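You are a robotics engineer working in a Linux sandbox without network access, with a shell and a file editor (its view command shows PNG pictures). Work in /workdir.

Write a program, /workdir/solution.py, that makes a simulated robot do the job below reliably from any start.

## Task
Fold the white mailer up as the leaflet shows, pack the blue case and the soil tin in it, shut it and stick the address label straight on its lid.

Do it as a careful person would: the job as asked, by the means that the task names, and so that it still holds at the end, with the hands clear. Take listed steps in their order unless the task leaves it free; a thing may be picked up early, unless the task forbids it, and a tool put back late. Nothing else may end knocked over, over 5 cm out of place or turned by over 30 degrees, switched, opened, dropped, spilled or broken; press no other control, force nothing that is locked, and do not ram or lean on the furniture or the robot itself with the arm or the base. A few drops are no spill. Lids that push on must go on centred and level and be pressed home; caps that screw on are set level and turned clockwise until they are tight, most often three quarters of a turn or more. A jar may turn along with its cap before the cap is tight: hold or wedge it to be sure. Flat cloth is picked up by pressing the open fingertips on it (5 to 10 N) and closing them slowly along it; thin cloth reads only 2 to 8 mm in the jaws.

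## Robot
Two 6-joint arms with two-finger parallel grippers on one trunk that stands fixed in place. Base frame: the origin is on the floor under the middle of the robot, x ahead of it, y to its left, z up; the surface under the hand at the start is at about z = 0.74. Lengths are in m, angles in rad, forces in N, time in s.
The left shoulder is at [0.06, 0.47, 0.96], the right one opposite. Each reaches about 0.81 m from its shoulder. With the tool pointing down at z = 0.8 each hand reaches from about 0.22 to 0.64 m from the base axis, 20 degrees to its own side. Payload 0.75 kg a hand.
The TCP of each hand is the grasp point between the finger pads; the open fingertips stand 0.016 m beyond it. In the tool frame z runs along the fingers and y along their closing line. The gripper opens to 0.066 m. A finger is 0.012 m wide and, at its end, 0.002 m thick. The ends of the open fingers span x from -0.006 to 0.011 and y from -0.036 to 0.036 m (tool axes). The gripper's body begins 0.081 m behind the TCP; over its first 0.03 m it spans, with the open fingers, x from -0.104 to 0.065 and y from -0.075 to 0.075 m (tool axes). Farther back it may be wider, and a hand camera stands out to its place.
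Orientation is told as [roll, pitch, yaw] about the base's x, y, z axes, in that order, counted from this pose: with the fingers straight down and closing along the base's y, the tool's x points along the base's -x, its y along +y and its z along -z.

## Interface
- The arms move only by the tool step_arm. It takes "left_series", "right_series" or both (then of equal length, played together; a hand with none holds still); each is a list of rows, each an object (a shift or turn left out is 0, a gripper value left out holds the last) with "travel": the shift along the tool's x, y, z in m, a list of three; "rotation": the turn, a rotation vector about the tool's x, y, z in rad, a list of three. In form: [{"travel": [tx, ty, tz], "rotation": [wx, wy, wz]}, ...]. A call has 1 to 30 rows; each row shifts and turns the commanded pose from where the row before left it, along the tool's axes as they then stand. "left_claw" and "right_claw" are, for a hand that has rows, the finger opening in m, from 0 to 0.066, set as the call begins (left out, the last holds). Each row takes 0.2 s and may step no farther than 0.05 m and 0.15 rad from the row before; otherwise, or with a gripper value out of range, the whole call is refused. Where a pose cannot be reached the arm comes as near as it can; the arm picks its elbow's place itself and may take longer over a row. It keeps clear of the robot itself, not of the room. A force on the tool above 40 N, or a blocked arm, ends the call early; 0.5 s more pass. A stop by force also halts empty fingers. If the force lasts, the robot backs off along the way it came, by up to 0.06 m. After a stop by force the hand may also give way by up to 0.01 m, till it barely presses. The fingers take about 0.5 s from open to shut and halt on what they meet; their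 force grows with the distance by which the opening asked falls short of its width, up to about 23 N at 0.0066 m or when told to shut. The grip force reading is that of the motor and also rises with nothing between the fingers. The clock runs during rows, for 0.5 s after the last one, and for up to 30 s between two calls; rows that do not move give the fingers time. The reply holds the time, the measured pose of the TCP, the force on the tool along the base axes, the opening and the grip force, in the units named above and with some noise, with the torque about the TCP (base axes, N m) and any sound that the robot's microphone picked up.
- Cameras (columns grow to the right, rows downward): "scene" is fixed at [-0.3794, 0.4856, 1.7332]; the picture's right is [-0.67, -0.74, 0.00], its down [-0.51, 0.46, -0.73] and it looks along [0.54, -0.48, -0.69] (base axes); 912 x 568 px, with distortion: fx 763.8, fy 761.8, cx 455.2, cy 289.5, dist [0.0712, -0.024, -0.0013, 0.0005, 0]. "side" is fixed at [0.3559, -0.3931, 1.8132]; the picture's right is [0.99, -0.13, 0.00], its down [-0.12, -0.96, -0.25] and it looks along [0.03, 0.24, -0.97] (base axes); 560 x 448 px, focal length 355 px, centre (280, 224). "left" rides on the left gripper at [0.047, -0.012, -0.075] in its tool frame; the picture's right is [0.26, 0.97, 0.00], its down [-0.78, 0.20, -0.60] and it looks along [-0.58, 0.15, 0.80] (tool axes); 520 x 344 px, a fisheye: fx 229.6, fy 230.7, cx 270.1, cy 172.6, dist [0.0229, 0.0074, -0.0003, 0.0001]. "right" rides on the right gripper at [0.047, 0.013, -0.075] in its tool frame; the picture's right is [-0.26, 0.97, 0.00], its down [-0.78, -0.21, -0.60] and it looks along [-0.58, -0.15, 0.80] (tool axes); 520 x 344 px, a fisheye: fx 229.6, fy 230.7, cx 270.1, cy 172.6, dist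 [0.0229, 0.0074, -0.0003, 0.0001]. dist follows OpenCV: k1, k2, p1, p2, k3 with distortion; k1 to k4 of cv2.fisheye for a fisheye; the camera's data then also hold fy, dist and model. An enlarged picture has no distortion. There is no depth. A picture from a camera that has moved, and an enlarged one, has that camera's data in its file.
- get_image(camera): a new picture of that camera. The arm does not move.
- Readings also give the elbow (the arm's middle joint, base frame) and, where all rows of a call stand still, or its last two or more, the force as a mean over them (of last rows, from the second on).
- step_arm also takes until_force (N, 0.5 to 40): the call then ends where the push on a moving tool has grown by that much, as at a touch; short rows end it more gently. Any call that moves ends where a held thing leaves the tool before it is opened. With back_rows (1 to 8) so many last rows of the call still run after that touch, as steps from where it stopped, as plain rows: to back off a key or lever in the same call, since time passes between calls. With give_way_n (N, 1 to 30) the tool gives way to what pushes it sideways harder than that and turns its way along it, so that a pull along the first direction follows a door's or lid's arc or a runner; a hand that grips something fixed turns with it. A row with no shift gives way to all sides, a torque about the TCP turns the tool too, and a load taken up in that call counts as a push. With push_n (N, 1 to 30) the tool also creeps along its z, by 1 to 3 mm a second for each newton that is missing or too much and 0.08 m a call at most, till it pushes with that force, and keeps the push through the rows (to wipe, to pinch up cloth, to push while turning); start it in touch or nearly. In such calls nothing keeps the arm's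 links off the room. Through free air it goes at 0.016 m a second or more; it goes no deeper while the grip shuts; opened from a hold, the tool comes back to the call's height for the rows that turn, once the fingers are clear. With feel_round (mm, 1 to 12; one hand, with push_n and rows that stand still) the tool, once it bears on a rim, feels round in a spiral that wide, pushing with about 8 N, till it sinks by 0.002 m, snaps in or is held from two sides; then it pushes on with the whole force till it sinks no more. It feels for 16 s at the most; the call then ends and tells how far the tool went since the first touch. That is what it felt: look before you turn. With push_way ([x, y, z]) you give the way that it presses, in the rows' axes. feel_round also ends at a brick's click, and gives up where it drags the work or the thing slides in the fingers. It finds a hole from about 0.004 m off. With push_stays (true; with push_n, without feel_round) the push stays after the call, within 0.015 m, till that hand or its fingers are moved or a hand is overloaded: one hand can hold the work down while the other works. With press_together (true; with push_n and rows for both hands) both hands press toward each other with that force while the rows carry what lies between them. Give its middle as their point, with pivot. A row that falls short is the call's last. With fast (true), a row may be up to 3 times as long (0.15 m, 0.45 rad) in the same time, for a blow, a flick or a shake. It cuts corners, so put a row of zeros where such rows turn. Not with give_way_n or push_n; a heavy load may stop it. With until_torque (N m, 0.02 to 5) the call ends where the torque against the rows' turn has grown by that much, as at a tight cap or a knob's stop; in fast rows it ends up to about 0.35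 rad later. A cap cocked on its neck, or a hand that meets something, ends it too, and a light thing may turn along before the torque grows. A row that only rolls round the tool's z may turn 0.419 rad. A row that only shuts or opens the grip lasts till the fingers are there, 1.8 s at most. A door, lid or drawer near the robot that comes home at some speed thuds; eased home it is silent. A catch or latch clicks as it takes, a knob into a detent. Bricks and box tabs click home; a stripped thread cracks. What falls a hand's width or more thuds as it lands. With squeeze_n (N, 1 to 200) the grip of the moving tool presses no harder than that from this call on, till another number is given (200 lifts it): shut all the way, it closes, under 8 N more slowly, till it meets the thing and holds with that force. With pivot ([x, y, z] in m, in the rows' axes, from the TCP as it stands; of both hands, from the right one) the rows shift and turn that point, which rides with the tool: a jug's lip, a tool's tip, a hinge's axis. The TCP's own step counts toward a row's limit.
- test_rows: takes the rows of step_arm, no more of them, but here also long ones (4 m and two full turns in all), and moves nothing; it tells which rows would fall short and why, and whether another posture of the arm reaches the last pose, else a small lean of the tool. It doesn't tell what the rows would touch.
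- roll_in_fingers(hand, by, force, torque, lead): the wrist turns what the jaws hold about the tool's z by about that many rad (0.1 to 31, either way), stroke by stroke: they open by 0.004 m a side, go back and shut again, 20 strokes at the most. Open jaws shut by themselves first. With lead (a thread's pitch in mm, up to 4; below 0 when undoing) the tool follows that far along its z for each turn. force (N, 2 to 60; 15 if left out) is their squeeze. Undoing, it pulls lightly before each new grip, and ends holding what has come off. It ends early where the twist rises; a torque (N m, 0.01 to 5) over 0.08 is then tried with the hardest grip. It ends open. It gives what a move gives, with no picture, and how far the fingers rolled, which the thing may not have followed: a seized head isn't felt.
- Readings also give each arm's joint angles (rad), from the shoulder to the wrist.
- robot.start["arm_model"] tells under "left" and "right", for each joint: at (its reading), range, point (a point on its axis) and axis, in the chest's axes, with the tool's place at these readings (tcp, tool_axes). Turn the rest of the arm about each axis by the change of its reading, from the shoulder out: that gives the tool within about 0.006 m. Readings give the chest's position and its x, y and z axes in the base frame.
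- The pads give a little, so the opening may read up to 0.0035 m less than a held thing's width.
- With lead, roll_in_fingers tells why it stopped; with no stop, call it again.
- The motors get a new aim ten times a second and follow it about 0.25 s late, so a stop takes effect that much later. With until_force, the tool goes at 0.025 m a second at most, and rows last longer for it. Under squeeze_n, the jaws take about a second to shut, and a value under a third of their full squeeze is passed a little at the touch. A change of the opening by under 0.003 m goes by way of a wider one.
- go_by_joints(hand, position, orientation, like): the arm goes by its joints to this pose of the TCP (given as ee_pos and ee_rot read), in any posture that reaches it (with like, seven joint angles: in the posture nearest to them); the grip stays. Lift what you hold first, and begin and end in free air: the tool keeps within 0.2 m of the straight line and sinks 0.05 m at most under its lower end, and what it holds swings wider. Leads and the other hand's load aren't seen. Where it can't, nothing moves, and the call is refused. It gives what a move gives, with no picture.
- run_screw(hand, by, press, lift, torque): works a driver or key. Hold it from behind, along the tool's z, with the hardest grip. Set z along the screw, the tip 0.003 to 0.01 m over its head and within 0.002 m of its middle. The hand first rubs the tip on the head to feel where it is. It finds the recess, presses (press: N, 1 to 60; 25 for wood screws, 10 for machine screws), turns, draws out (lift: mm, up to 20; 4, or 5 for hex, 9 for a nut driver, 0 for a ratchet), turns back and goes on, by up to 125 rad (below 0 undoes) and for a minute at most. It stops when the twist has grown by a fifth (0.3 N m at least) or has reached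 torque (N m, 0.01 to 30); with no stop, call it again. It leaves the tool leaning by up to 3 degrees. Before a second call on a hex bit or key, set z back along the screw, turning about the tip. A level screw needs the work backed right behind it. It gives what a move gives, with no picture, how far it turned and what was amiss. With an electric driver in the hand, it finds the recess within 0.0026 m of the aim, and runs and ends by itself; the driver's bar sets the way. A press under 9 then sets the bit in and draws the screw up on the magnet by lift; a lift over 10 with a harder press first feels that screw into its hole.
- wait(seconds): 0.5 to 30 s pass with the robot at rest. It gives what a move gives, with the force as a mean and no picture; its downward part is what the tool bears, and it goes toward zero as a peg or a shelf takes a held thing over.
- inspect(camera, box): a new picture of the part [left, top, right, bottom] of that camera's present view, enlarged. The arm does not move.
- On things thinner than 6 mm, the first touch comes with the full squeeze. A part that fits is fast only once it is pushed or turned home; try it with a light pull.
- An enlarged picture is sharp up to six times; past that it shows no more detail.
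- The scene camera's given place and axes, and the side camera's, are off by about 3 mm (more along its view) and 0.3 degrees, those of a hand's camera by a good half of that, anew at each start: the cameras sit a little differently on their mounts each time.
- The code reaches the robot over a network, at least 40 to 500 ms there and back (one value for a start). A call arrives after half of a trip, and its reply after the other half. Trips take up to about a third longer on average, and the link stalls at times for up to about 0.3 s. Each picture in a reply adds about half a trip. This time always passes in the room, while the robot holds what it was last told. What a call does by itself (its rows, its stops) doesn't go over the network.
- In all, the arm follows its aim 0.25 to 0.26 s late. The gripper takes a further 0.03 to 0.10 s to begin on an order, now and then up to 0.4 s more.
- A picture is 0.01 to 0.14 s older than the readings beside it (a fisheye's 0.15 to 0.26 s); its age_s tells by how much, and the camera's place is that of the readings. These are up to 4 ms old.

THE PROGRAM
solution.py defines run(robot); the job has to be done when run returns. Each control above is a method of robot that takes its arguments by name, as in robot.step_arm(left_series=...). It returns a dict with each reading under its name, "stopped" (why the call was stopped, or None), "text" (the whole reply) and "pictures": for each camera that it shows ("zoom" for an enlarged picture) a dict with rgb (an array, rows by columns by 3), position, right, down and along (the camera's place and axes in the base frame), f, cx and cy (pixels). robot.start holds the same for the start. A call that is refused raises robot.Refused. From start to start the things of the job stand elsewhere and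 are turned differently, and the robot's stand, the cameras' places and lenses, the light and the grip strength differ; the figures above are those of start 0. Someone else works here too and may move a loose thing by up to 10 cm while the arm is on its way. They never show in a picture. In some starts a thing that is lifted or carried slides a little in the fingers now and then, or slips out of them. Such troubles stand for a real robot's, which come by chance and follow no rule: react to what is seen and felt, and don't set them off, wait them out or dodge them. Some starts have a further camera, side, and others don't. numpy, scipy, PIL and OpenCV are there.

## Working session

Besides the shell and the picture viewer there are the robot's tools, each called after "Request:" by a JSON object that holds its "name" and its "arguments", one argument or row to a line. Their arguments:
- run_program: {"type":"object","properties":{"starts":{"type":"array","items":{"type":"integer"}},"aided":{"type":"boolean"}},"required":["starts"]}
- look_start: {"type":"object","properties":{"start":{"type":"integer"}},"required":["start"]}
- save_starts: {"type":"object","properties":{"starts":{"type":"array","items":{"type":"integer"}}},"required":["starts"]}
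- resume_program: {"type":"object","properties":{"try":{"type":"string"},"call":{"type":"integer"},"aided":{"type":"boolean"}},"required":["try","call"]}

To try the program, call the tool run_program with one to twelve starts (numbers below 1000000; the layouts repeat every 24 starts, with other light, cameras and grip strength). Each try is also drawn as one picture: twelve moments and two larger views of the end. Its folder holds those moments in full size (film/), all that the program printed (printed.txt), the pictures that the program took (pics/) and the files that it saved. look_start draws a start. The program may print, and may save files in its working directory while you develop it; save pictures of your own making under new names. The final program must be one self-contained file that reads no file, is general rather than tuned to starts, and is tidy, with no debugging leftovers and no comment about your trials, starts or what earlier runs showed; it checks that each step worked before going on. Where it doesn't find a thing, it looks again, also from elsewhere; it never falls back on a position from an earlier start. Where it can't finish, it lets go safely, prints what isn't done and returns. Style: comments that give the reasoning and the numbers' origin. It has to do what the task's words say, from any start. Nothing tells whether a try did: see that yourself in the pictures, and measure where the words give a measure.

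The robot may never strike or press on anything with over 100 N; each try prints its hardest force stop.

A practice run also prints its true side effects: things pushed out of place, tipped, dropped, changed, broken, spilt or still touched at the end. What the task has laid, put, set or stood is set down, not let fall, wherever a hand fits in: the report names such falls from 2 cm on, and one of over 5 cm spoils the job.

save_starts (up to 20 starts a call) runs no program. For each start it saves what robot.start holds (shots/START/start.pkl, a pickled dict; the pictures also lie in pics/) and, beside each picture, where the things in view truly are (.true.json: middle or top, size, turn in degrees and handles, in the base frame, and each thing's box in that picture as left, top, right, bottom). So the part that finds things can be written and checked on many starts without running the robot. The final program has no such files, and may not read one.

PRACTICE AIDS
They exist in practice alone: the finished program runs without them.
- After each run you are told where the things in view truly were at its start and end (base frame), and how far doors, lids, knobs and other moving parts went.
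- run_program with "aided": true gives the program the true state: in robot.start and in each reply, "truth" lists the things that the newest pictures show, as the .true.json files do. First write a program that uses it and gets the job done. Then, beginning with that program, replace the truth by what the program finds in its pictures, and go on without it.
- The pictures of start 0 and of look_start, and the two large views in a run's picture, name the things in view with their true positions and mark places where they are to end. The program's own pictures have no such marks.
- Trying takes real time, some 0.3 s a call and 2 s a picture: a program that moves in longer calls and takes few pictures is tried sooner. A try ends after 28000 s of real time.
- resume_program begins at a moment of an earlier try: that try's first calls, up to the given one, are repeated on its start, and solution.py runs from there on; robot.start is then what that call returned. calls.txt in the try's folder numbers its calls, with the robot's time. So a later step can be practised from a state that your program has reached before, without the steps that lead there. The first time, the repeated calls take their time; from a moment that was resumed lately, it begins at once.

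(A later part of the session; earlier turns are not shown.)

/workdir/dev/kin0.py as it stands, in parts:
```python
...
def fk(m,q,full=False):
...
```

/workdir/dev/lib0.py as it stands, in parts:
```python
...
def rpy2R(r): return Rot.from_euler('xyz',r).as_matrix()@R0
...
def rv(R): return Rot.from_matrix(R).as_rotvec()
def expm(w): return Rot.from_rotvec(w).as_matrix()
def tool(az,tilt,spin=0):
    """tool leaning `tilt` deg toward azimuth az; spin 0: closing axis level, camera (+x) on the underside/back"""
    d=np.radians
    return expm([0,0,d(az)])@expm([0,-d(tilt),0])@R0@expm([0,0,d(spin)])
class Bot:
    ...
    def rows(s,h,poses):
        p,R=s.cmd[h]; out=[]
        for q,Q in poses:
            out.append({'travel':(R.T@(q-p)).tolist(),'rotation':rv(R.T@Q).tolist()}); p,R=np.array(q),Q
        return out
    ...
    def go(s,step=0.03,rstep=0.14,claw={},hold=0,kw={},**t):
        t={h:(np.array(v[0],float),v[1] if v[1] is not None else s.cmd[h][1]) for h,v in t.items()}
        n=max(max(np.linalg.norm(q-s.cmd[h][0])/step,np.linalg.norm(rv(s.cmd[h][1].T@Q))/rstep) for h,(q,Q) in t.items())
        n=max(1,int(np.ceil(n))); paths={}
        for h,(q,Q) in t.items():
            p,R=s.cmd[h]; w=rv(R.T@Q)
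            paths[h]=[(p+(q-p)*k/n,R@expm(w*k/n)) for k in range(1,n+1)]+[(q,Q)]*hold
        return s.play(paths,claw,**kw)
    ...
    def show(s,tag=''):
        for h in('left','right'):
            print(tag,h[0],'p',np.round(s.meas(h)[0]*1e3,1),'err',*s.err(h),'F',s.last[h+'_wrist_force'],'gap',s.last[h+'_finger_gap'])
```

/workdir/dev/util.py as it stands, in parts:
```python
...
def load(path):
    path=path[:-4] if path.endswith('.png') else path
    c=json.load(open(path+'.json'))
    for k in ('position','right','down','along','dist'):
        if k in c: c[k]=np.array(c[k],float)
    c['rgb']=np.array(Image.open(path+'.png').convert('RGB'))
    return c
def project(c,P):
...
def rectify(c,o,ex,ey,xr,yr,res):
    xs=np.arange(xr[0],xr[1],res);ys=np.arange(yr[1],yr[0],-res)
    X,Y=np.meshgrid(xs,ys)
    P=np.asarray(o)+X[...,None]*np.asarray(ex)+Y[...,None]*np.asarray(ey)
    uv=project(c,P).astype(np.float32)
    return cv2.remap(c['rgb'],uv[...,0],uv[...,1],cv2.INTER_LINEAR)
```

```bash
cd /workdir; cat > /tmp/a.py <<'EOF'
import sys; sys.path.insert(0,'/workdir/dev')
from kin0 import *
np.set_printoptions(suppress=True,linewidth=200)
st,log=pickle.load(open('runs/006_start14/log.pkl','rb'))
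def ik(m,q,p,R):
    q=np.array(q,float)
    for i in range(20):
        p0,R1,ax,pt=fk(m,q,True)
        Jm=np.r_[np.cross(ax,p0-pt).T,ax.T]
        q+=np.linalg.solve(Jm,np.r_[p-p0,rv(R@R1.T)])
    return q
prev={}
for e in log:
    h=e['h'];m=st['arm_model'][h];q=np.array(e['last'][h+'_joint angles'])[J]
    qc=ik(m,q,*e['cmd']);qm=ik(m,q,np.array(e['last'][h+'_ee_pos']),rpy2R(e['last'][h+'_ee_rot']))
    print(h[0],np.round((qm-qc)*1e3,1),'moved',np.round(qc-prev.get(h,qc),2),'read-ik',np.round((q-qm)*1e3,1))
    prev[h]=qc
print(e['img'].keys(), e['img']['text'])
EOF
python3 /tmp/a.py
```

```text
l [-8.   8.1 -3.3 -0.2 -0.8  2.3] moved [0. 0. 0. 0. 0. 0.] read-ik [ 0.5  0.8 -0.2 -1.9 -0.9  1.2]
l [ 6.5 -9.6  3.5 -7.7  8.1 15.3] moved [-0.37  0.23  0.11  0.92 -0.62 -1.51] read-ik [-0.2  0.2 -0.1 -2.6 -0.2  1.2]
l [-4.6 10.1  8.9  3.5 -1.6 -3.6] moved [ 0.31 -0.16 -0.08 -0.89  0.5   0.52] read-ik [-0.8  0.6 -1.7 -1.2  1.4  0.3]
l [-6.6 10.1 -5.3 -3.1 -1.3 -3.1] moved [ 0.07 -0.11  0.18 -0.06 -0.38  1.62] read-ik [-1.1  0.3 -0.7  1.6 -0.3 -0.9]
l [  3.6 -10.9  10.9   4.3   2.5  -2.2] moved [-0.28  0.25 -0.42  0.28  0.27 -1.9 ] read-ik [ 0.7 -1.1  0.6  0.3 -2.3  0.7]
l [ -6.5 -13.7  -2.8   7.    3.6 -15.6] moved [ 0.08  0.04  0.06  0.03 -0.1   0.84] read-ik [ 0.1  0.2 -1.3 -1.   2.3 -0. ]
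l [-5.3  6.7 -6.9 -8.4  1.9  8. ] moved [ 0.06 -0.19  0.51  1.3  -0.56 -1.82] read-ik [ 0.7 -1.2  0.1 -0.2 -0.5  1.5]
l [  6.8 -10.1  12.    1.    0.5  -6. ] moved [-0.01  0.29 -0.83 -1.42  0.76  1.84] read-ik [ 0.2  1.6 -1.7 -0.2  2.8 -0.9]
l [ -7.5   5.3 -14.9  49.4  -7.  -57.9] moved [ 0.18 -0.31  0.98 -2.05 -0.72  2.38] read-ik [ 0.   1.1  0.2 -1.5  0.8  2.2]
l [ 4.9 -4.1 -0.9 -3.1  7.7  5.1] moved [-0.12  0.44 -1.03  1.91  0.76 -1.96] read-ik [ 0.1 -1.8  1.3 -2.5 -0.9  0.8]
l [-6.7 10.7 -8.3 -3.9  3.3  4.4] moved [ 0.1  -0.35  0.56  0.   -0.24 -0.05] read-ik [-1.5  1.3 -0.2 -1.5 -0.6 -0.2]
l [ 3.7 -4.5 -4.2 -4.1 14.8  5.6] moved [-0.19  0.33 -0.53  0.09  0.23 -0.6 ] read-ik [-0.1  0.7  1.1  0.2 -1.6 -0.8]
l [  64.6   42.5  -89.3 -222.9  -90.1  483.5] moved [-0.19 -0.48  0.93  1.27 -0.52 -2.86] read-ik [-1.2 -0.1 -0.5 -3.3  0.4  3. ]
l [  52.7  -82.5  235.7  625.6  -69.8 2494.6] moved [ 0.01  0.12 -0.33 -0.91 -0.   -2.01] read-ik [ 1.3 -0.2 -0.5 -0.7 -0.1 -0.7]
r [-3.7 -0.6 -6.  -6.8  9.6  7.3] moved [0. 0. 0. 0. 0. 0.] read-ik [ 0.3 -0.5  0.7  1.9 -0.5 -1.9]
r [ 1.9 15.6 -6.  -6.1 -1.3  0.6] moved [-0.33 -0.41  0.82  1.01 -0.6  -1.95] read-ik [-0.2 -0.4 -0.8  1.3 -0.5 -1.5]
r [-3.  -6.3  7.1  1.   6.9 -4.3] moved [ 0.44  0.21 -0.39 -1.6  -0.18  3.5 ] read-ik [-0.1  1.   1.2 -1.4 -1.7  2.1]
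r [ 2.7 11.8  0.3 -2.5  5.   7.5] moved [-0.3  -0.26  0.43  1.46  0.24 -3.09] read-ik [ 0.7 -0.2 -0.1 -0.4  0.7 -1.8]
r [-10.   -4.2   7.6  -0.5  -2.3 -12.4] moved [ 0.23  0.39 -0.67 -0.89 -0.    1.68] read-ik [ 1.3  1.   0.3 -0.3  0.3 -0.1]
r [-9.2 19.6 -8.2 -6.   1.7 -4. ] moved [ 0.08 -0.24  0.43  0.03  0.21 -0.13] read-ik [ 0.   1.1  0.9 -0.7  0.4 -1.2]
r [ -8.7  -8.    9.  -10.7   4.2   5.8] moved [ 0.05  0.17 -0.25  0.03  0.07 -0.28] read-ik [-0.6  0.4 -0.5  0.2 -0.4 -1.5]
r [ 0.7 12.6 -6.8 -2.3  0.2 -1.6] moved [-0.31 -0.16  0.45  0.61 -0.34 -1.44] read-ik [ 0.7 -0.3 -1.5 -1.4  0.5  1.9]
r [-4.7 -5.8  1.6 -6.7  6.4 -1.9] moved [ 0.14 -0.01 -0.19 -0.71  0.07  2.19] read-ik [ 0.7  0.5  0.3  0.2 -2.4  0.3]
r [  0.6  11.2  -7.8 -11.2   8.   14.2] moved [-0.09 -0.03  0.15  0.14 -0.22 -0.17] read-ik [ 1.5  0.7 -0.1 -1.6 -0.9  1.3]
r [-7.7 -5.5  3.5 -4.7  9.5  6.4] moved [ 0.06  0.26 -0.44  0.25  0.1  -0.8 ] read-ik [ 0.3  0.6 -0.3 -1.5 -0.5  2.7]
r [-7.6  0.7 -6.2  2.3  9.8  4.1] moved [ 0.02  0.06 -0.34 -0.3   0.66 -0.26] read-ik [-0.9  1.6  1.2  0.4 -0.8 -1.7]
r [ -8.   13.6  -2.8  -7.    1.4 -11.3] moved [ 0.21 -0.3   0.77 -0.28 -0.68  3.24] read-ik [ 1.  -0.2 -0.6 -1.9 -0.9  3. ]
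r [ -1.2   0.  -10.2  -5.    0.2  -0.3] moved [-0.35  0.    0.35  1.99 -0.12  0.03] read-ik [ 0.1  0.3  0.2  0.6 -1.2  0.7]
dict_keys(['stopped', 'text', 'taken', 'pictures']) taken
```

```bash
cd /workdir
cat > solution.py <<'EOF'
import sys; sys.path.insert(0,'/workdir/dev')
from lib0 import *
from util import project
def run(robot):
    b=Bot(robot); log=[]
    b.go(right=([0.3,-0.4,1.05],tool(20,0)))
    side=robot.start['pictures']['side']; print({k:v for k,v in side.items() if k!='rgb'})
    p=np.array([0.42,-0.05,1.12])
    v=p-side['position']; v/=np.linalg.norm(v)
    z=np.array([0.1,-1,0.]); z-=v*(z@v); z/=np.linalg.norm(z)
    Ra=np.c_[v,np.cross(z,v),z]
    b.go(left=([0.42,0.0,1.12],tool(-70,40)))
    for R,g in((Ra,.066),(Ra,0),(Ra@expm([0,0,-np.pi/2]),0)):
        b.go(left=(p,R),claw={'left':g},hold=3); b.show()
        print(b.last['left_joint angles'])
        u=project(side,p-0.08*z)
        r=robot.inspect(camera='side',box=[int(u[0]-70),int(u[1]-62),int(u[0]+70),int(u[1]+62)])
        r2=robot.get_image(camera='left')
        log.append(dict(last=b.last,img=r,hand=r2))
    b.go(left=([0.33,0.05,0.95],tool(-80,30)),hold=1)
    hy=[]
    for ax in range(3):
        for d in [3]*4+[-3]*8+[3]*4:
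            e=np.zeros(3); e[ax]=d*1e-3
            b.go(left=(b.cmd['left'][0]+e,None))
            hy.append((b.cmd['left'],b.last))
    pickle.dump((robot.start,log,hy),open('log.pkl','wb'))
EOF
```

```text
(no output)
```

Request:
{"name": "run_program", "arguments": {
  "starts": [14]
}}

```text
start 14: the program ran to its end; ended at 57 s after 60 calls; force stops 0; side effects: none; picture: runs/007_start14/film.png
truly, at the start (base frame, m): white mailer middle [0.324, 0.005, 0.741], turned -89.0 degrees; blue case middle [0.468, -0.297, 0.757], turned 19.0 degrees; white mailer inside top [0.328, 0.005, 0.743], turned -89.0 degrees; soil tin middle [0.494, -0.37, 0.757], turned 19.0 degrees; address label middle [0.312, 0.359, 0.815], turned -76.0 degrees; white mailer left outer wall middle [0.322, 0.127, 0.741], turned to -0.0 degrees (shut 90.0, open 0.0); white mailer left back ear middle [0.409, 0.122, 0.741], turned to 0.0 degrees (shut 90.0, open 0.0); white mailer back wall middle [0.412, 0.006, 0.741], turned to -0.0 degrees (shut 90.0, open 0.0); white mailer left wall top middle [0.322, 0.16, 0.741], turned to 0.0 degrees (shut 90.0, open 0.0); white mailer left front ear middle [0.235, 0.12, 0.741], turned to -0.0 degrees (shut 90.0, open 0.0); white mailer front wall middle [0.236, 0.003, 0.741], turned to 0.0 degrees (shut 90.0, open 0.0); white mailer left inner wall middle [0.321, 0.191, 0.741], turned to 0.0 degrees (shut 90.0, open 0.0); white mailer left lid wing middle [0.498, 0.111, 0.741], turned to 0.0 degrees (shut 90.0, open 0.0); white mailer lid middle [0.498, 0.007, 0.741], turned to -0.0 degrees (shut 90.0, open 0.0); white mailer right outer wall middle [0.325, -0.118, 0.741], turned to -0.0 degrees (shut 90.0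, open 0.0); white mailer right back ear middle [0.412, -0.11, 0.741], turned to 0.0 degrees (shut 90.0, open 0.0)
truly, at the end (base frame, m): white mailer middle [0.324, 0.005, 0.741], turned -89.0 degrees; blue case middle [0.468, -0.297, 0.757], turned 19.0 degrees; white mailer inside top [0.328, 0.005, 0.743], turned -89.0 degrees; soil tin middle [0.494, -0.37, 0.757], turned 19.0 degrees; address label middle [0.312, 0.359, 0.815], turned -76.0 degrees; white mailer left outer wall middle [0.322, 0.127, 0.741], turned to -0.0 degrees (shut 90.0, open 0.0); white mailer back wall middle [0.412, 0.006, 0.741], turned to -0.0 degrees (shut 90.0, open 0.0); white mailer front wall middle [0.236, 0.003, 0.741], turned to 0.0 degrees (shut 90.0, open 0.0); white mailer left wall top middle [0.322, 0.16, 0.741], turned to 0.0 degrees (shut 90.0, open 0.0); white mailer left back ear middle [0.409, 0.122, 0.741], turned to 0.0 degrees (shut 90.0, open 0.0); white mailer left front ear middle [0.235, 0.12, 0.741], turned to -0.0 degrees (shut 90.0, open 0.0); white mailer left inner wall middle [0.321, 0.191, 0.741], turned to 0.0 degrees (shut 90.0, open 0.0); white mailer right outer wall middle [0.325, -0.118, 0.741], turned to -0.0 degrees (shut 90.0, open 0.0); white mailer lid middle [0.498, 0.007, 0.741], turned to -0.0 degrees (shut 90.0, open 0.0); white mailer right back ear middle [0.412, -0.11, 0.741], turned to 0.0 degrees (shut 90.0, open 0.0); white mailer right front ear middle [0.239, -0.113, 0.741], turned to -0.0 degrees (shut 90.0, open 0.0)
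truly, parts that move: white mailer left outer wall turns from 90 (shut) to 0 (open) degrees: -0 at the start, -0 to -0 on the way, -0 at the end; white mailer left back ear turns from 90 (shut) to 0 (open) degrees: 0 at the start, 0 to 0 on the way, 0 at the end; white mailer back wall turns from 90 (shut) to 0 (open) degrees: -0 at the start, -0 to -0 on the way, -0 at the end; white mailer left wall top turns from 90 (shut) to 0 (open) degrees: 0 at the start, 0 to 0 on the way, 0 at the end; white mailer left front ear turns from 90 (shut) to 0 (open) degrees: -0 at the start, -0 to -0 on the way, -0 at the end; white mailer front wall turns from 90 (shut) to 0 (open) degrees: 0 at the start, 0 to 0 on the way, 0 at the end; white mailer left inner wall turns from 90 (shut) to 0 (open) degrees: 0 at the start, 0 to 0 on the way, 0 at the end; white mailer left lid wing turns from 90 (shut) to 0 (open) degrees: 0 at the start, 0 to 0 on the way, 0 at the end
{'position': array([0.0592, 0.3645, 2.1379]), 'right': array([-0.756 , -0.6545,  0.    ]), 'down': array([-0.6197,  0.7157, -0.3221]), 'along': array([ 0.2108, -0.2435, -0.9467]), 'f': 514.0, 'cx': 280.0, 'cy': 224.0, 'age_s': 0.123}
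 l p [ 417.   -51.  1119.7] err [-3.  -1.  -0.3] [ 0.5  0.4 -0.4] F [-3.5, 3.0, 0.1] gap 0.066
 r p [ 300.  -399.2 1050.4] err [0.  0.8 0.4] [ 0.3  0.1 -0.3] F [1.4, 0.6, 0.1] gap 0.066
[0.747, 0.609, 0.0, 1.391, 2.265, 1.152, -2.615]
 l p [ 417.3  -50.9 1120.3] err [-2.7 -0.9  0.3] [ 0.1 -0.  -0.3] F [-3.3, 1.6, -0.8] gap 0.0
 r p [ 299.8 -399.3 1050.2] err [-0.2  0.7  0.2] [ 0.3  0.1 -0.3] F [2.2, 0.7, 1.2] gap 0.066
[0.745, 0.611, 0.0, 1.388, 2.267, 1.155, -2.621]
 l p [ 417.7  -51.  1120.4] err [-2.3 -1.   0.4] [ 0.1 -0.1 -0.2] F [-2.0, 2.0, -0.1] gap 0.0
 r p [ 299.7 -399.6 1050.1] err [-0.3  0.4  0.1] [ 0.2  0.2 -0.3] F [1.2, 0.9, 0.3] gap 0.066
[0.745, 0.613, 0.0, 1.386, 2.269, 1.155, -1.051]
```

```bash
cd /workdir; cat > /tmp/a.py <<'EOF'
import sys; sys.path.insert(0,'/workdir/dev')
from kin0 import *
from util import *
np.set_printoptions(suppress=True,linewidth=200)
st,log,hy=pickle.load(open('runs/007_start14/log.pkl','rb'))
m=st['arm_model']['left'];off=np.radians([.99,.73,-1.07,-3.49,1.55,-2.5])
def ik(m,q,p,R):
    q=np.array(q,float)
    for i in range(20):
        p0,R1,ax,pt=fk(m,q,True)
        Jm=np.r_[np.cross(ax,p0-pt).T,ax.T]
        q+=np.linalg.solve(Jm,np.r_[p-p0,rv(R@R1.T)])
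    return q
ims=[]
for k,e in enumerate(log):
    l=e['last'];q=ik(m,np.array(l['left_joint angles'])[J],np.array(l['left_ee_pos']),rpy2R(l['left_ee_rot']))
    p,R=fk(m,q+off);c=e['img']['pictures']['zoom']
    im=rectify(c,p,R[:,1] if k<2 else R[:,0],R[:,2],(-.11,.09),(-.2,.03),.00033333)
    im=(255*(im/255.)**.6).astype(np.uint8)
    for x in range(-100,90,20):
        u=int((x+110)*3); cv2.line(im,(u,0),(u,690),(255,80,80),1) if x%40==0 else None; cv2.putText(im,str(x),(u-12,12),0,0.4,(255,255,0))
    for y in range(-180,30,20):
        v=int((30-y)*3); cv2.line(im,(0,v),(600,v),(255,80,80),1) if y%40==0 else None; cv2.putText(im,str(y),(0,v+4),0,0.4,(255,255,0))
    ims.append(im)
Image.fromarray(np.hstack([i[:690,:600] for i in ims])).save('/tmp/m.png')
q0=None
for cmd,l in hy:
    q=np.array(l['left_joint angles'])[J];qc=ik(m,q,*cmd);qm=ik(m,q,np.array(l['left_ee_pos']),rpy2R(l['left_ee_rot']))
    if q0 is None:q0=qc
    print(np.round((qc-q0)*1e3).astype(int),np.round((qm-qc)*1e3).astype(int),np.round((l['left_ee_pos']-cmd[0])*1e3,1),l['t'])
EOF
python3 /tmp/a.py
```

```text
[0 0 0 0 0 0] [ 3  8  1  3 -4 -2] [-1.  -1.1 -4. ] 18.4
[-6  6 -8  2  4 -6] [ 5  2 11  0 -6  4] [-3.3  0.3 -4.3] 19.3
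[-11  11 -17   4   9 -12] [ 8 -5 16  0 -9  5] [-4.9  0.5 -2.9] 20.1
[-17  17 -26   6  13 -17] [  7 -10  16   1  -7   4] [-4.7  0.8 -0.3] 20.9
[-11  11 -17   4   9 -12] [ 2 -4  7  1 -4  0] [-1.4  0.5  0. ] 21.7
[-6  6 -8  2  4 -6] [-4  1 -1  3 -3 -5] [2.  0.2 0.1] 22.5
[0 0 0 0 0 0] [-4  7 -6  1 -3 -4] [ 3.  -0.5 -1.3] 23.4
[ 6 -6  8 -2 -4  6] [-7 12 -7  5 -2 -9] [ 4.   0.  -3.4] 24.2
[ 12 -11  17  -5  -9  12] [-7 13 -4  4 -2 -8] [ 3.7  0.4 -4.3] 25.0
[ 17 -17  25  -7 -13  18] [-7 12 -4  4 -2 -7] [ 3.4  0.4 -3.9] 25.8
[ 23 -22  33  -9 -17  25] [-8 14 -8  4  0 -8] [ 4.2  0.  -3.6] 26.6
[ 29 -28  41 -12 -21  31] [-5 13 -8  2  0 -4] [ 3.3 -0.6 -3.2] 27.5
[ 23 -22  33  -9 -17  25] [ 1  6  2  0 -6  2] [-0.1 -0.3 -3.6] 28.4
[ 17 -17  25  -7 -13  18] [  7  -1  13  -2 -10   5] [-3.7  0.1 -3.6] 29.2
[ 12 -11  17  -5  -9  12] [  7  -6  18  -2 -10   6] [-4.5  1.1 -2.9] 30.1
[ 6 -6  8 -2 -4  6] [  5 -11  20   0 -10   3] [-4.2  1.9 -1.1] 30.9
[  1 -13  19   2  -6  -2] [ 8 -4 10  0 -9  4] [-3.7 -0.9 -1. ] 31.8
[ -3 -20  29   5  -8  -9] [ 8  3  2  0 -8  4] [-2.4 -2.4 -1.9] 32.6
[ -8 -27  39   9  -9 -17] [ 9 10 -1 -1 -6  4] [-2.5 -3.2 -4.2] 33.4
[-13 -34  50  13 -10 -25] [ 8 12 -3 -2 -6  6] [-1.8 -3.3 -4.1] 34.2
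[ -8 -27  39   9  -9 -17] [ 3  4  7  2 -7 -1] [-1.8 -0.2 -4.1] 35.0
[ -3 -20  29   5  -8  -9] [ -3  -2  16   7  -7 -10] [-1.4  2.9 -3.9] 35.8
[  1 -13  19   2  -6  -2] [ -6 -10  16   3  -7  -6] [ 0.5  4.  -0.3] 36.7
[ 6 -6  8 -2 -4  6] [ -5 -12  18   4  -8  -6] [0.  4.  0.4] 37.5
[10  2 -2 -6 -3 13] [ -4 -11  18   2 -11  -5] [0.2 3.7 0. ] 38.3
[ 15   9 -13 -10  -1  21] [ -7 -14  16   2  -6  -6] [0.8 4.5 1.4] 39.1
[ 19  16 -24 -14   1  28] [ -6 -14  18   1  -7  -4] [0.5 4.5 1.4] 40.0
[ 23  23 -35 -17   3  36] [ -8 -11  13   4  -5  -7] [1.4 4.  1.1] 40.8
[ 19  16 -24 -14   1  28] [-3 -3  2  0 -3  0] [1.4 0.9 1.2] 41.6
[ 15   9 -13 -10  -1  21] [ 1  5 -3  1 -2  3] [ 0.2 -1.3 -1.1] 42.4
[10  2 -2 -6 -3 13] [ 6 12 -4 -1 -3  3] [-1.5 -2.6 -4.5] 43.2
[ 6 -6  8 -2 -4  6] [ 7 12 -4 -1 -3  4] [-1.8 -2.9 -4.5] 44.0
[ 6 -9  3 -6  4 11] [ 7  9  2  1 -7  1] [-2.4 -2.2 -4.4] 44.9
[  6 -13  -3  -9  13  15] [ 6 10  7  4 -7 -7] [-3.2 -1.2 -6.8] 45.7
[  6 -16  -8 -12  21  20] [ 5 12 13  6 -7 -9] [-4.   0.1 -9.8] 46.5
[  6 -20 -14 -15  30  24] [ 6 10 13  3 -5 -5] [-4.4  0.4 -9.5] 47.3
[  6 -16  -8 -12  21  20] [ 6  7  6 -2 -2  2] [-3.  -0.3 -5.7] 48.2
[  6 -13  -3  -9  13  15] [ 5  3  2  1 -3  1] [-2.  -1.3 -2. ] 49.0
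[ 6 -9  3 -6  4 11] [ 6 -1 -1 -2 -6  5] [-1.  -2.2  1.2] 49.8
[ 6 -6  8 -2 -4  6] [ 5 -4 -2 -2 -5  6] [-0.9 -2.3  3.2] 50.6
[  6  -2  14   1 -13   1] [ 5 -7 -3  0 -2  3] [-1.  -2.2  4.6] 51.5
[  6   2  19   5 -21  -3] [  5 -12   0   1  -5   4] [-1.3 -2.1  6.3] 52.3
[  6   6  24   8 -30  -8] [  4 -13  -1   1  -4   3] [-1.2 -2.   7.1] 53.1
[  6  10  29  12 -38 -13] [  4 -13  -4   0  -1   4] [-0.8 -2.3  7.9] 53.9
[  6   6  24   8 -30  -8] [ 4 -9  1  3 -6  0] [-1.3 -1.9  4.4] 54.7
[  6   2  19   5 -21  -3] [  5  -6   8   4 -11  -4] [-2.1 -0.9  0.8] 55.5
[  6  -2  14   1 -13   1] [ 5 -2 13  3 -9 -6] [-3.2  0.5 -2.9] 56.3
[ 6 -6  8 -2 -4  6] [ 5  1 18  3 -9 -4] [-4.1  1.5 -6.4] 57.1
```

View /tmp/m.png

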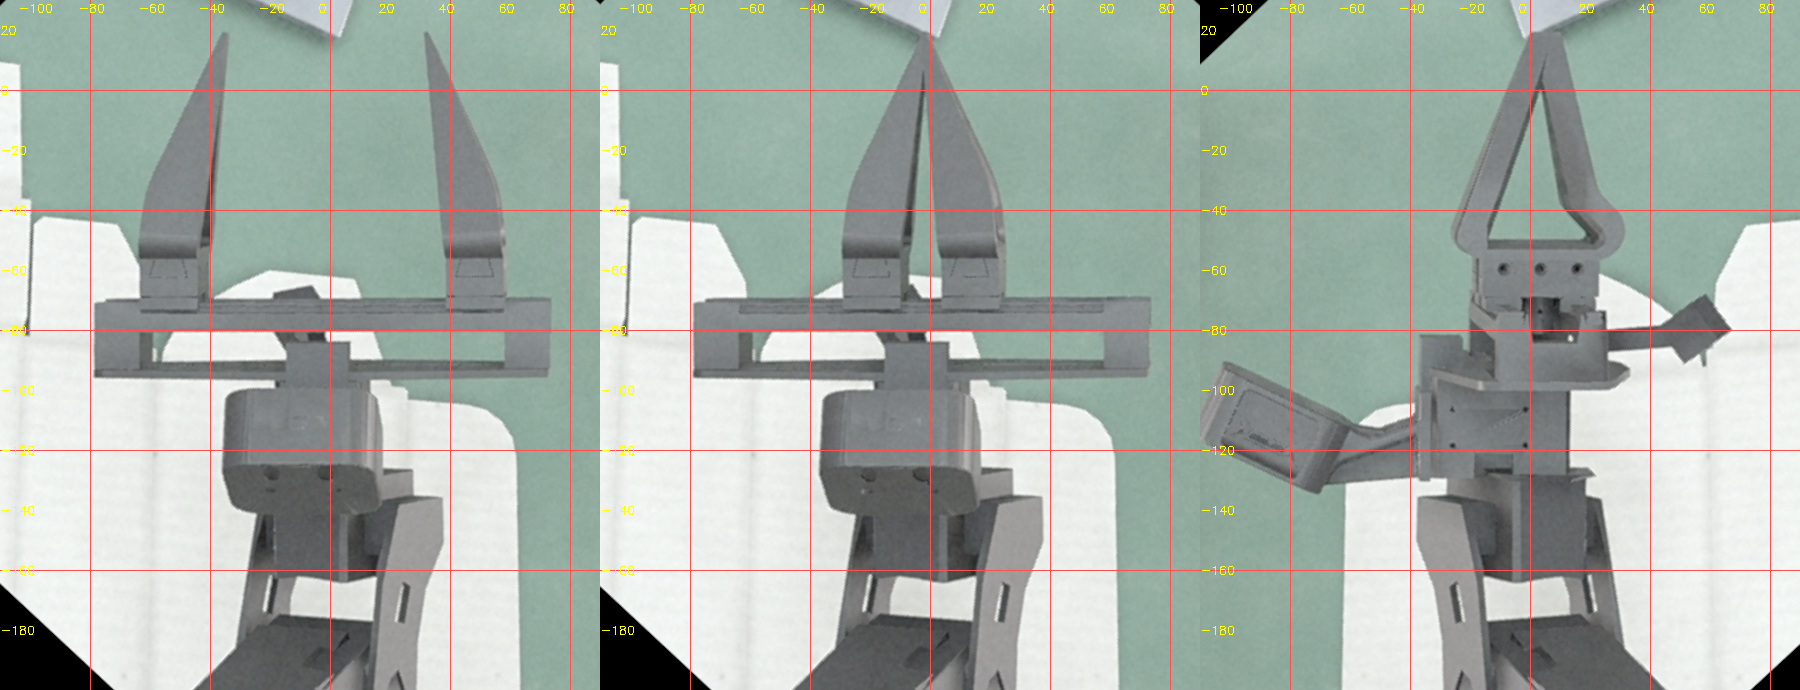

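```bash
cd /workdir
cat > dev/arm.py <<'EOF'
import numpy as np
from scipy.spatial.transform import Rotation

HANDS = ("left", "right")
DOWN = np.diag([-1.0, 1.0, -1.0])      # tool axes at roll = pitch = yaw = 0
JOINTS = [0, 1, 3, 4, 5, 6]            # the third reading belongs to no joint
TIP = np.array([2.5, 0.0, 16.0])       # middle of the fingertips in the tool frame, mm


def turn(w):
    """Rotation matrix of a rotation vector."""
    a = float(np.sqrt(w[0] * w[0] + w[1] * w[1] + w[2] * w[2]))
    if a < 1e-12:
        return np.eye(3)
    K = np.array([[0, -w[2], w[1]], [w[2], 0, -w[0]], [-w[1], w[0], 0]]) / a
    return np.eye(3) + np.sin(a) * K + (1 - np.cos(a)) * K @ K


def rotvec(R):
    return Rotation.from_matrix(R).as_rotvec()


def rx(deg): return turn([np.radians(deg), 0, 0])
def ry(deg): return turn([0, np.radians(deg), 0])
def rz(deg): return turn([0, 0, np.radians(deg)])


def lean(az, tilt, spin=0.0):
    """Tool axes: fingers `tilt` degrees off straight down toward azimuth `az`."""
    return rz(az) @ ry(-tilt) @ DOWN @ rz(spin)


class Arm:
    """Kinematics of one arm in mm, with its joint offsets and its friction."""

    def __init__(self, start, hand):
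        m = start["arm_model"][hand]
        chest = 1e3 * np.array(start["chest position"])
        self.hand = hand
        self.at = np.array(m["at"])[JOINTS]
        self.range = np.array(m["range"])[JOINTS]
        self.axis = np.array(m["axis"])[JOINTS]
        self.axis /= np.linalg.norm(self.axis, axis=1)[:, None]
        self.point = 1e3 * np.array(m["point"])[JOINTS] + chest
        self.tcp = 1e3 * np.array(m["tcp"]) + chest
        U, _, V = np.linalg.svd(np.array(m["tool_axes"]).T)
        self.axes = U @ V
        self.offset = np.zeros(6)
        self.lag_up = -np.array([6, 10, 7, 4, 3, 4]) * 1e-3
        self.lag_down = np.array([6, 11, 12, 4, 3, 4]) * 1e-3
        self.read(start)
        self.aim = self.told
        self.lead = np.zeros(6)
        self.goal = self.q.copy()
        self.claw = self.gap

    def fk(self, q, jacobian=False):
        R, t, axes, points = np.eye(3), np.zeros(3), [], []
        for a, c, d in zip(self.axis, self.point, q - self.at):
            Q = turn(a * d)
            axes.append(R @ a)
            points.append(R @ c + t)
            t, R = t + R @ (c - Q @ c), R @ Q
        p, R = R @ self.tcp + t, R @ self.axes
        if not jacobian:
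            return p, R
        axes = np.array(axes)
        return p, R, np.r_[np.cross(axes, p - np.array(points)).T, 200 * axes.T]

    def ik(self, p, R, q):
        """Joints near q for a pose, and by how many mm they miss it."""
        q = np.array(q, float)
        for _ in range(40):
            p1, R1, J = self.fk(q, True)
            e = np.r_[p - p1, 200 * rotvec(R @ R1.T)]
            if np.abs(e).max() < 0.01:
                break
            step = np.linalg.solve(J.T @ J + 4 * np.eye(6), J.T @ e)
            q += step * min(1.0, 0.3 / np.abs(step).max())
            q = np.clip(q, self.range[:, 0] + 0.01, self.range[:, 1] - 0.01)
        return q, float(np.linalg.norm(e))

    def read(self, reply):
        h = self.hand
        self.told = (1e3 * np.array(reply[h + "_ee_pos"]),
                     Rotation.from_euler("xyz", reply[h + "_ee_rot"]).as_matrix() @ DOWN)
        self.q = self.ik(*self.told, np.array(reply[h + "_joint angles"])[JOINTS])[0]
        self.gap = 1e3 * reply[h + "_finger_gap"]
        self.force = np.array(reply[h + "_wrist_force"])

    def pose(self):
        return self.fk(self.q + self.offset)

    def wanted(self):
        return self.fk(self.goal + self.offset)
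EOF
cat > dev/bot.py <<'EOF'
import sys; sys.path.insert(0,'/workdir/dev')
from arm import *
import pickle, time, cv2
from util import project
np.set_printoptions(suppress=True,linewidth=200,precision=1)
class Bot:
    def __init__(s,robot,state=None):
        s.r=robot; s.last=robot.start; s.calls=0
        if state:
            s.__dict__.update(state)
            for a in s.arm.values(): a.read(robot.start)
        else:
            s.arm={h:Arm(robot.start,h) for h in HANDS}
            s.cams={k:{a:b for a,b in v.items() if a!='rgb'} for k,v in robot.start['pictures'].items()}
            s.o=np.zeros(3); s.Rb=np.eye(3)
        s.pics=[]
    def save(s,name):
        pickle.dump({k:v for k,v in s.__dict__.items() if k not in('r','pics','last')},open(name+'.pkl','wb')); print('saved',name,'at call',s.calls)
    def frame(s,x,y,yaw): s.o=np.array([x,y,740.]); s.Rb=rz(yaw)
    def tip(s,h,pt=TIP,wanted=False):
        p,R=s.arm[h].wanted() if wanted else s.arm[h].pose()
        return s.Rb.T@(p+R@pt-s.o),s.Rb.T@R
    def line(s,h,keys,pt,step,rstep):
        p,R=s.tip(h,pt,True); out=[]
        for k in keys:
            q,Q=(k if isinstance(k,tuple) and len(k)==2 else (k,R)); q=np.array(q,float)
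            w=rotvec(R.T@Q); n=max(1,int(np.ceil(max(np.linalg.norm(q-p)/step,np.linalg.norm(w)/rstep)-1e-6)))
            out+=[(p+(q-p)*i/n,R@turn(w*i/n)) for i in range(1,n+1)]; p,R=q,Q
        return out
    def go(s,step=30,rstep=.11,hold=0,claw={},pt={},learn=False,kw={},**t):
        paths={}
        for h,keys in t.items():
            if not isinstance(keys,list): keys=[keys]
            k=np.array(pt.get(h,TIP),float)
            paths[h]=[(s.o+s.Rb@(p-R@k),s.Rb@R) for p,R in s.line(h,keys,k,step,rstep)]
        n=max(len(v) for v in paths.values())
        Q={}
        for h,v in paths.items():
            a=s.arm[h]; q=a.goal+a.offset; L=[q]
            for p,R in v:
                q,miss=a.ik(p,R,q); L.append(q)
                if miss>1: print('MISS',h,round(miss),s.Rb.T@(p-s.o))
            L=np.array(L)-a.offset
            u=np.linspace(0,len(v),n+1)[1:]
            L=np.array([np.interp(u,np.arange(len(L)),L[:,j]) for j in range(6)]).T
            Q[h]=np.r_[L,[L[-1]]*hold] if hold else L
        s.play(Q,claw,learn,kw)
    def play(s,Q,claw={},learn=False,kw={}):
        rows={};info={}
        for h,L in Q.items():
            a=s.arm[h]; at=a.q.copy(); lead=a.lead.copy(); aims=[]; way=np.zeros(6)
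            for q in L:
                d=q-at; up=d>7e-4; dn=d<-7e-4
                lead=np.where(up,-a.lag_up,np.where(dn,-a.lag_down,lead))
                way=np.where(up,np.maximum(way,0)+d,np.where(dn,np.minimum(way,0)+d,way))
                at=np.where(up|dn,q,at); aims.append(a.fk(q+lead))
            rows[h]=aims; a.lead=lead; a.goal=L[-1].copy(); info[h]=way
        # split rows that are too long
        cur={h:s.arm[h].aim for h in Q}; out={h:[] for h in Q}
        for i in range(len(next(iter(rows.values())))):
            m=1
            for h in Q:
                p,R=cur[h];q,T=rows[h][i]; m=max(m,int(np.ceil(max(np.linalg.norm(q-p)/49,np.linalg.norm(rotvec(R.T@T))/.148))))
            for h in Q:
                p,R=cur[h];q,T=rows[h][i]; w=rotvec(R.T@T)/m
                for k in range(m):
                    out[h].append({'travel':((R@turn(w*k)).T@(q-p)/m/1e3).tolist(),'rotation':w.tolist()})
                cur[h]=rows[h][i]
        n=len(next(iter(out.values())))
        for i in range(0,n,30):
            args=dict(kw)
            for h in Q:
                args[h+'_series']=out[h][i:i+30]
                if h in claw: args[h+'_claw']=claw[h]/1e3; s.arm[h].claw=claw[h]
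            s.last=s.r.step_arm(**args); s.calls+=1
            for a in s.arm.values(): a.read(s.last)
            if s.last['stopped']:
                print('STOP',s.last['stopped'])
                for h in Q: a=s.arm[h]; a.aim=a.told; a.goal=a.q.copy(); a.lead[:]=0
                return
            for l in s.last['text'].split('\n'):
                if not l.startswith(('t:','left_','right_','chest','left joints','right joints')): print('   >>',l)
        for h in Q:
            a=s.arm[h]; a.aim=cur[h]
            if learn:
                e=a.q-(a.goal+a.lead); w=info[h]
                a.lag_up=np.where(w>.01,.5*a.lag_up+.5*e,a.lag_up); a.lag_down=np.where(w<-.01,.5*a.lag_down+.5*e,a.lag_down)
    def show(s,tag='',hs=HANDS,pt={}):
        o=f'{s.calls} t{s.last["t"]} {tag}'
        for h in hs:
            k=np.array(pt.get(h,TIP),float);p=s.tip(h,k)[0]
            o+=f' | {h[0]} {p} e{p-s.tip(h,k,True)[0]} F{s.Rb.T@s.arm[h].force} g{s.arm[h].gap:.1f}'
        print(o); s.truth()
    def truth(s):
        o=''
        for t in s.last.get('truth',[]):
            n=t['name']
            if n=='white mailer':
                o+=f' box{s.Rb.T@(1e3*np.array(t["centre"])-s.o)} yaw{t["yaw"]:.0f} tilt{t["tilt"]}'
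            elif 'now' in t and abs(t['now'])>.5: o+=' '+''.join(w[0] for w in n.split()[2:]).upper()+f'={t["now"]:.0f}'
        print('       ',o)
    def snap(s,cam='scene',at=(0,30,40),size=260):
        if cam in HANDS:
            r=s.r.get_image(camera=cam); im=r['pictures'][cam]['rgb']
        else:
            c=s.cams[cam]; P=(s.o+s.Rb@np.array(at,float))/1e3; u=project(c,P); k=c['f']*size/1e3/np.linalg.norm(P-c['position'])
            r=s.r.inspect(camera=cam,box=[int(max(0,u[0]-k)),int(max(0,u[1]-k*.62)),int(u[0]+k),int(u[1]+k*.62)]); im=r['pictures']['zoom']['rgb']
        s.calls+=1
        im=cv2.resize(im,(512,322),interpolation=cv2.INTER_AREA).copy(); cv2.putText(im,str(s.calls),(3,14),0,.5,(255,255,0)); s.pics.append(im)
        P=s.pics+[np.zeros_like(im)]*(-len(s.pics)%3)
        cv2.imwrite('/workdir/snap.png',np.vstack([np.hstack(P[i:i+3]) for i in range(0,len(P),3)])[...,::-1])
def start14(robot):
    b=Bot(robot); b.frame(324,5,-89.2)
    b.arm['left'].offset=np.radians([1.04,.9,-1.23,-3.68,1.57,-2.31]); b.arm['right'].offset=np.radians([-1.16,-.34,.47,3.25,-.28,.74])
    return b
def fing(sg,gap): return np.array([2.5,sg*(gap/2+1),16.])
EOF
cat > solution.py <<'EOF'
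import sys; sys.path.insert(0,'/workdir/dev')
from bot import *
def run(robot):
    b=start14(robot)
    RL=lean(10,42,-90); RR=lean(170,25,0)
    print(RL)
    lo=fing(1 if RL[2,1]<0 else -1,30); pt={'left':lo}
    b.go(left=((-240,0,80),RL),right=((50,0,60),RR),pt=pt,claw={'left':30,'right':40},learn=True); b.show('',pt=pt)
    b.go(left=(-230,0,15),right=(50,0,15),pt=pt,step=15,learn=True); b.show('',pt=pt)
    for z in(8,4,2,0,-2,-4):
        b.go(left=(-230,0,z),right=(50,0,z),pt=pt); b.show('z',pt=pt)
    b.go(left=(-226,0,-1),pt=pt); b.save('s1')
    for x in range(-222,-200,3):
        b.go(left=(x,0,-1),pt=pt); b.show('x',['left'],pt=pt)
    b.snap(at=(-150,0,20),size=150); b.snap('left')
    for z in(3,7,12,20):
        b.go(left=(x,0,z),pt=pt); b.show('up',['left'],pt=pt)
    b.snap(at=(-150,0,20),size=150)
EOF
```

```text
(no output)
```

Request:
{"name": "run_program", "arguments": {
  "starts": [14],
  "aided": true
}}

```text
start 14: the program ran to its end; ended at 26 s after 24 calls; force stops 20, the hardest at 65 N; side effects: post box is still touched; picture: runs/008_start14/film.png
truly, at the start (base frame, m): white mailer middle [0.324, 0.005, 0.741], turned -89.0 degrees; blue case middle [0.468, -0.297, 0.757], turned 19.0 degrees; white mailer inside top [0.328, 0.005, 0.743], turned -89.0 degrees; soil tin middle [0.494, -0.37, 0.757], turned 19.0 degrees; address label middle [0.312, 0.359, 0.815], turned -76.0 degrees; white mailer left outer wall middle [0.322, 0.127, 0.741], turned to -0.0 degrees (shut 90.0, open 0.0); white mailer left back ear middle [0.409, 0.122, 0.741], turned to 0.0 degrees (shut 90.0, open 0.0); white mailer back wall middle [0.412, 0.006, 0.741], turned to -0.0 degrees (shut 90.0, open 0.0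); white mailer left wall top middle [0.322, 0.16, 0.741], turned to 0.0 degrees (shut 90.0, open 0.0); white mailer left front ear middle [0.235, 0.12, 0.741], turned to -0.0 degrees (shut 90.0, open 0.0); white mailer front wall middle [0.236, 0.003, 0.741], turned to 0.0 degrees (shut 90.0, open 0.0); white mailer left inner wall middle [0.321, 0.191, 0.741], turned to 0.0 degrees (shut 90.0, open 0.0); white mailer left lid wing middle [0.498, 0.111, 0.741], turned to 0.0 degrees (shut 90.0, open 0.0); white mailer lid middle [0.498, 0.007, 0.741], turned to -0.0 degrees (shut 90.0, open 0.0); white mailer right outer wall middle [0.325, -0.118, 0.741], turned to -0.0 degrees (shut 90.0, open 0.0); white mailer right back ear middle [0.412, -0.11, 0.741], turned to 0.0 degrees (shut 90.0, open 0.0)
truly, at the end (base frame, m): white mailer middle [0.324, 0.006, 0.741], turned -89.0 degrees; blue case middle [0.468, -0.297, 0.757], turned 19.0 degrees; white mailer inside top [0.328, 0.006, 0.743], turned -89.0 degrees; soil tin middle [0.494, -0.37, 0.757], turned 19.0 degrees; address label middle [0.312, 0.358, 0.815], turned -76.0 degrees; white mailer right outer wall middle [0.326, -0.117, 0.742], turned to 0.0 degrees (shut 90.0, open 0.0); white mailer front wall middle [0.237, 0.004, 0.742], turned to 0.0 degrees (shut 90.0, open 0.0); white mailer right wall top middle [0.327, -0.149, 0.742], turned to -0.0 degrees (shut 90.0, open 0.0); white mailer right front ear middle [0.239, -0.112, 0.742], turned to 0.0 degrees (shut 90.0, open 0.0); white mailer back wall middle [0.413, 0.007, 0.741], turned to 0.0 degrees (shut 90.0, open 0.0); white mailer right back ear middle [0.413, -0.109, 0.742], turned to 0.0 degrees (shut 90.0, open 0.0); white mailer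 left inner wall middle [0.322, 0.192, 0.742], turned to -0.0 degrees (shut 90.0, open 0.0); white mailer right inner wall middle [0.327, -0.181, 0.742], turned to -0.0 degrees (shut 90.0, open 0.0); white mailer left wall top middle [0.322, 0.161, 0.742], turned to -0.0 degrees (shut 90.0, open 0.0); white mailer left outer wall middle [0.323, 0.128, 0.742], turned to 0.0 degrees (shut 90.0, open 0.0); label feeder middle [0.352, 0.368, 0.777], turned -76.0 degrees
truly, parts that move: white mailer left outer wall turns from 90 (shut) to 0 (open) degrees: -0 at the start, -0 to -0 on the way, 0 at the end; white mailer left back ear turns from 90 (shut) to 0 (open) degrees: 0 at the start, 0 to 0 on the way, 0 at the end; white mailer back wall turns from 90 (shut) to 0 (open) degrees: -0 at the start, -0 to -0 on the way, 0 at the end; white mailer left wall top turns from 90 (shut) to 0 (open) degrees: 0 at the start, 0 to 0 on the way, -0 at the end; white mailer left front ear turns from 90 (shut) to 0 (open) degrees: -0 at the start, -0 to -0 on the way, -0 at the end; white mailer front wall turns from 90 (shut) to 0 (open) degrees: 0 at the start, 0 to 0 on the way, 0 at the end; white mailer left inner wall turns from 90 (shut) to 0 (open) degrees: 0 at the start, 0 to 0 on the way, -0 at the end; white mailer left lid wing turns from 90 (shut) to 0 (open) degrees: 0 at the start, 0 to 0 on the way, 0 at the end
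P stopped in row 2 (left hand): the force on the tool passed its limit at 65 N (the readings are from after the stop); the commanded pose is now the measured one
13 t16.8 x | l [-223.4   23.8   73. ] e[0. 0. 0.] F[-0.  -2.1  6. ] g29.9
         box[-1.  0.  1.] yaw-89 tilt0
STOP stopped in row 2 (left hand): the force on the tool passed its limit at 58 N (the readings are from after the stop); the commanded pose is now the measured one
14 t17.8 x | l [-222.9   25.9   75.4] e[0. 0. 0.] F[ 1.  -0.6  5.2] g29.9
         box[-1.  0.  1.] yaw-89 tilt0
STOP stopped in row 2 (left hand): the force on the tool passed its limit at 63 N (the readings are from after the stop); the commanded pose is now the measured one
15 t18.8 x | l [-222.1   27.8   78.1] e[0. 0. 0.] F[ 0.8 -0.2  5.2] g29.9
         box[-1.  0.  1.] yaw-89 tilt0
STOP stopped in row 2 (left hand): the force on the tool passed its limit at 63 N (the readings are from after the stop); the commanded pose is now the measured one
16 t19.8 x | l [-221.3   30.    81.2] e[0. 0. 0.] F[ 1.4 -0.   5.5] g29.9
         box[-1.  0.  1.] yaw-89 tilt0
STOP stopped in row 2 (left hand): the force on the tool passed its limit at 58 N (the readings are from after the stop); the commanded pose is now the measured one
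17 t20.8 x | l [-220.7   31.1   83.7] e[0. 0. 0.] F[1.9 0.6 3.2] g29.9
         box[-1.  0.  1.] yaw-89 tilt0
STOP stopped in row 2 (left hand): the force on the tool passed its limit at 48 N (the readings are from after the stop); the commanded pose is now the measured one
20 t22.2 up | l [-219.7   32.4   86.7] e[0. 0. 0.] F[ 1.9 -0.5  1.3] g29.9
         box[-1.  0.  1.] yaw-89 tilt0
STOP stopped in row 2 (left hand): the force on the tool passed its limit at 48 N (the readings are from after the stop); the commanded pose is now the measured one
21 t23.2 up | l [-218.4   35.    89.1] e[0. 0. 0.] F[ 0.2 -0.5  3. ] g29.9
         box[-1.  0.  1.] yaw-89 tilt0
STOP stopped in row 2 (left hand): the force on the tool passed its limit at 48 N (the readings are from after the stop); the commanded pose is now the measured one
22 t24.2 up | l [-218.2   35.9   92. ] e[0. 0. 0.] F[-0.6 -0.4  4.5] g29.9
         box[-1.  0.  1.] yaw-89 tilt0
STOP stopped in row 2 (left hand): the force on the tool passed its limit at 48 N (the readings are from after the stop); the commanded pose is now the measured one
23 t25.3 up | l [-218.    35.9   94.3] e[0. 0. 0.] F[ 1.3 -0.7  3.6] g29.9
         box[-1.  0.  1.] yaw-89 tilt0
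```

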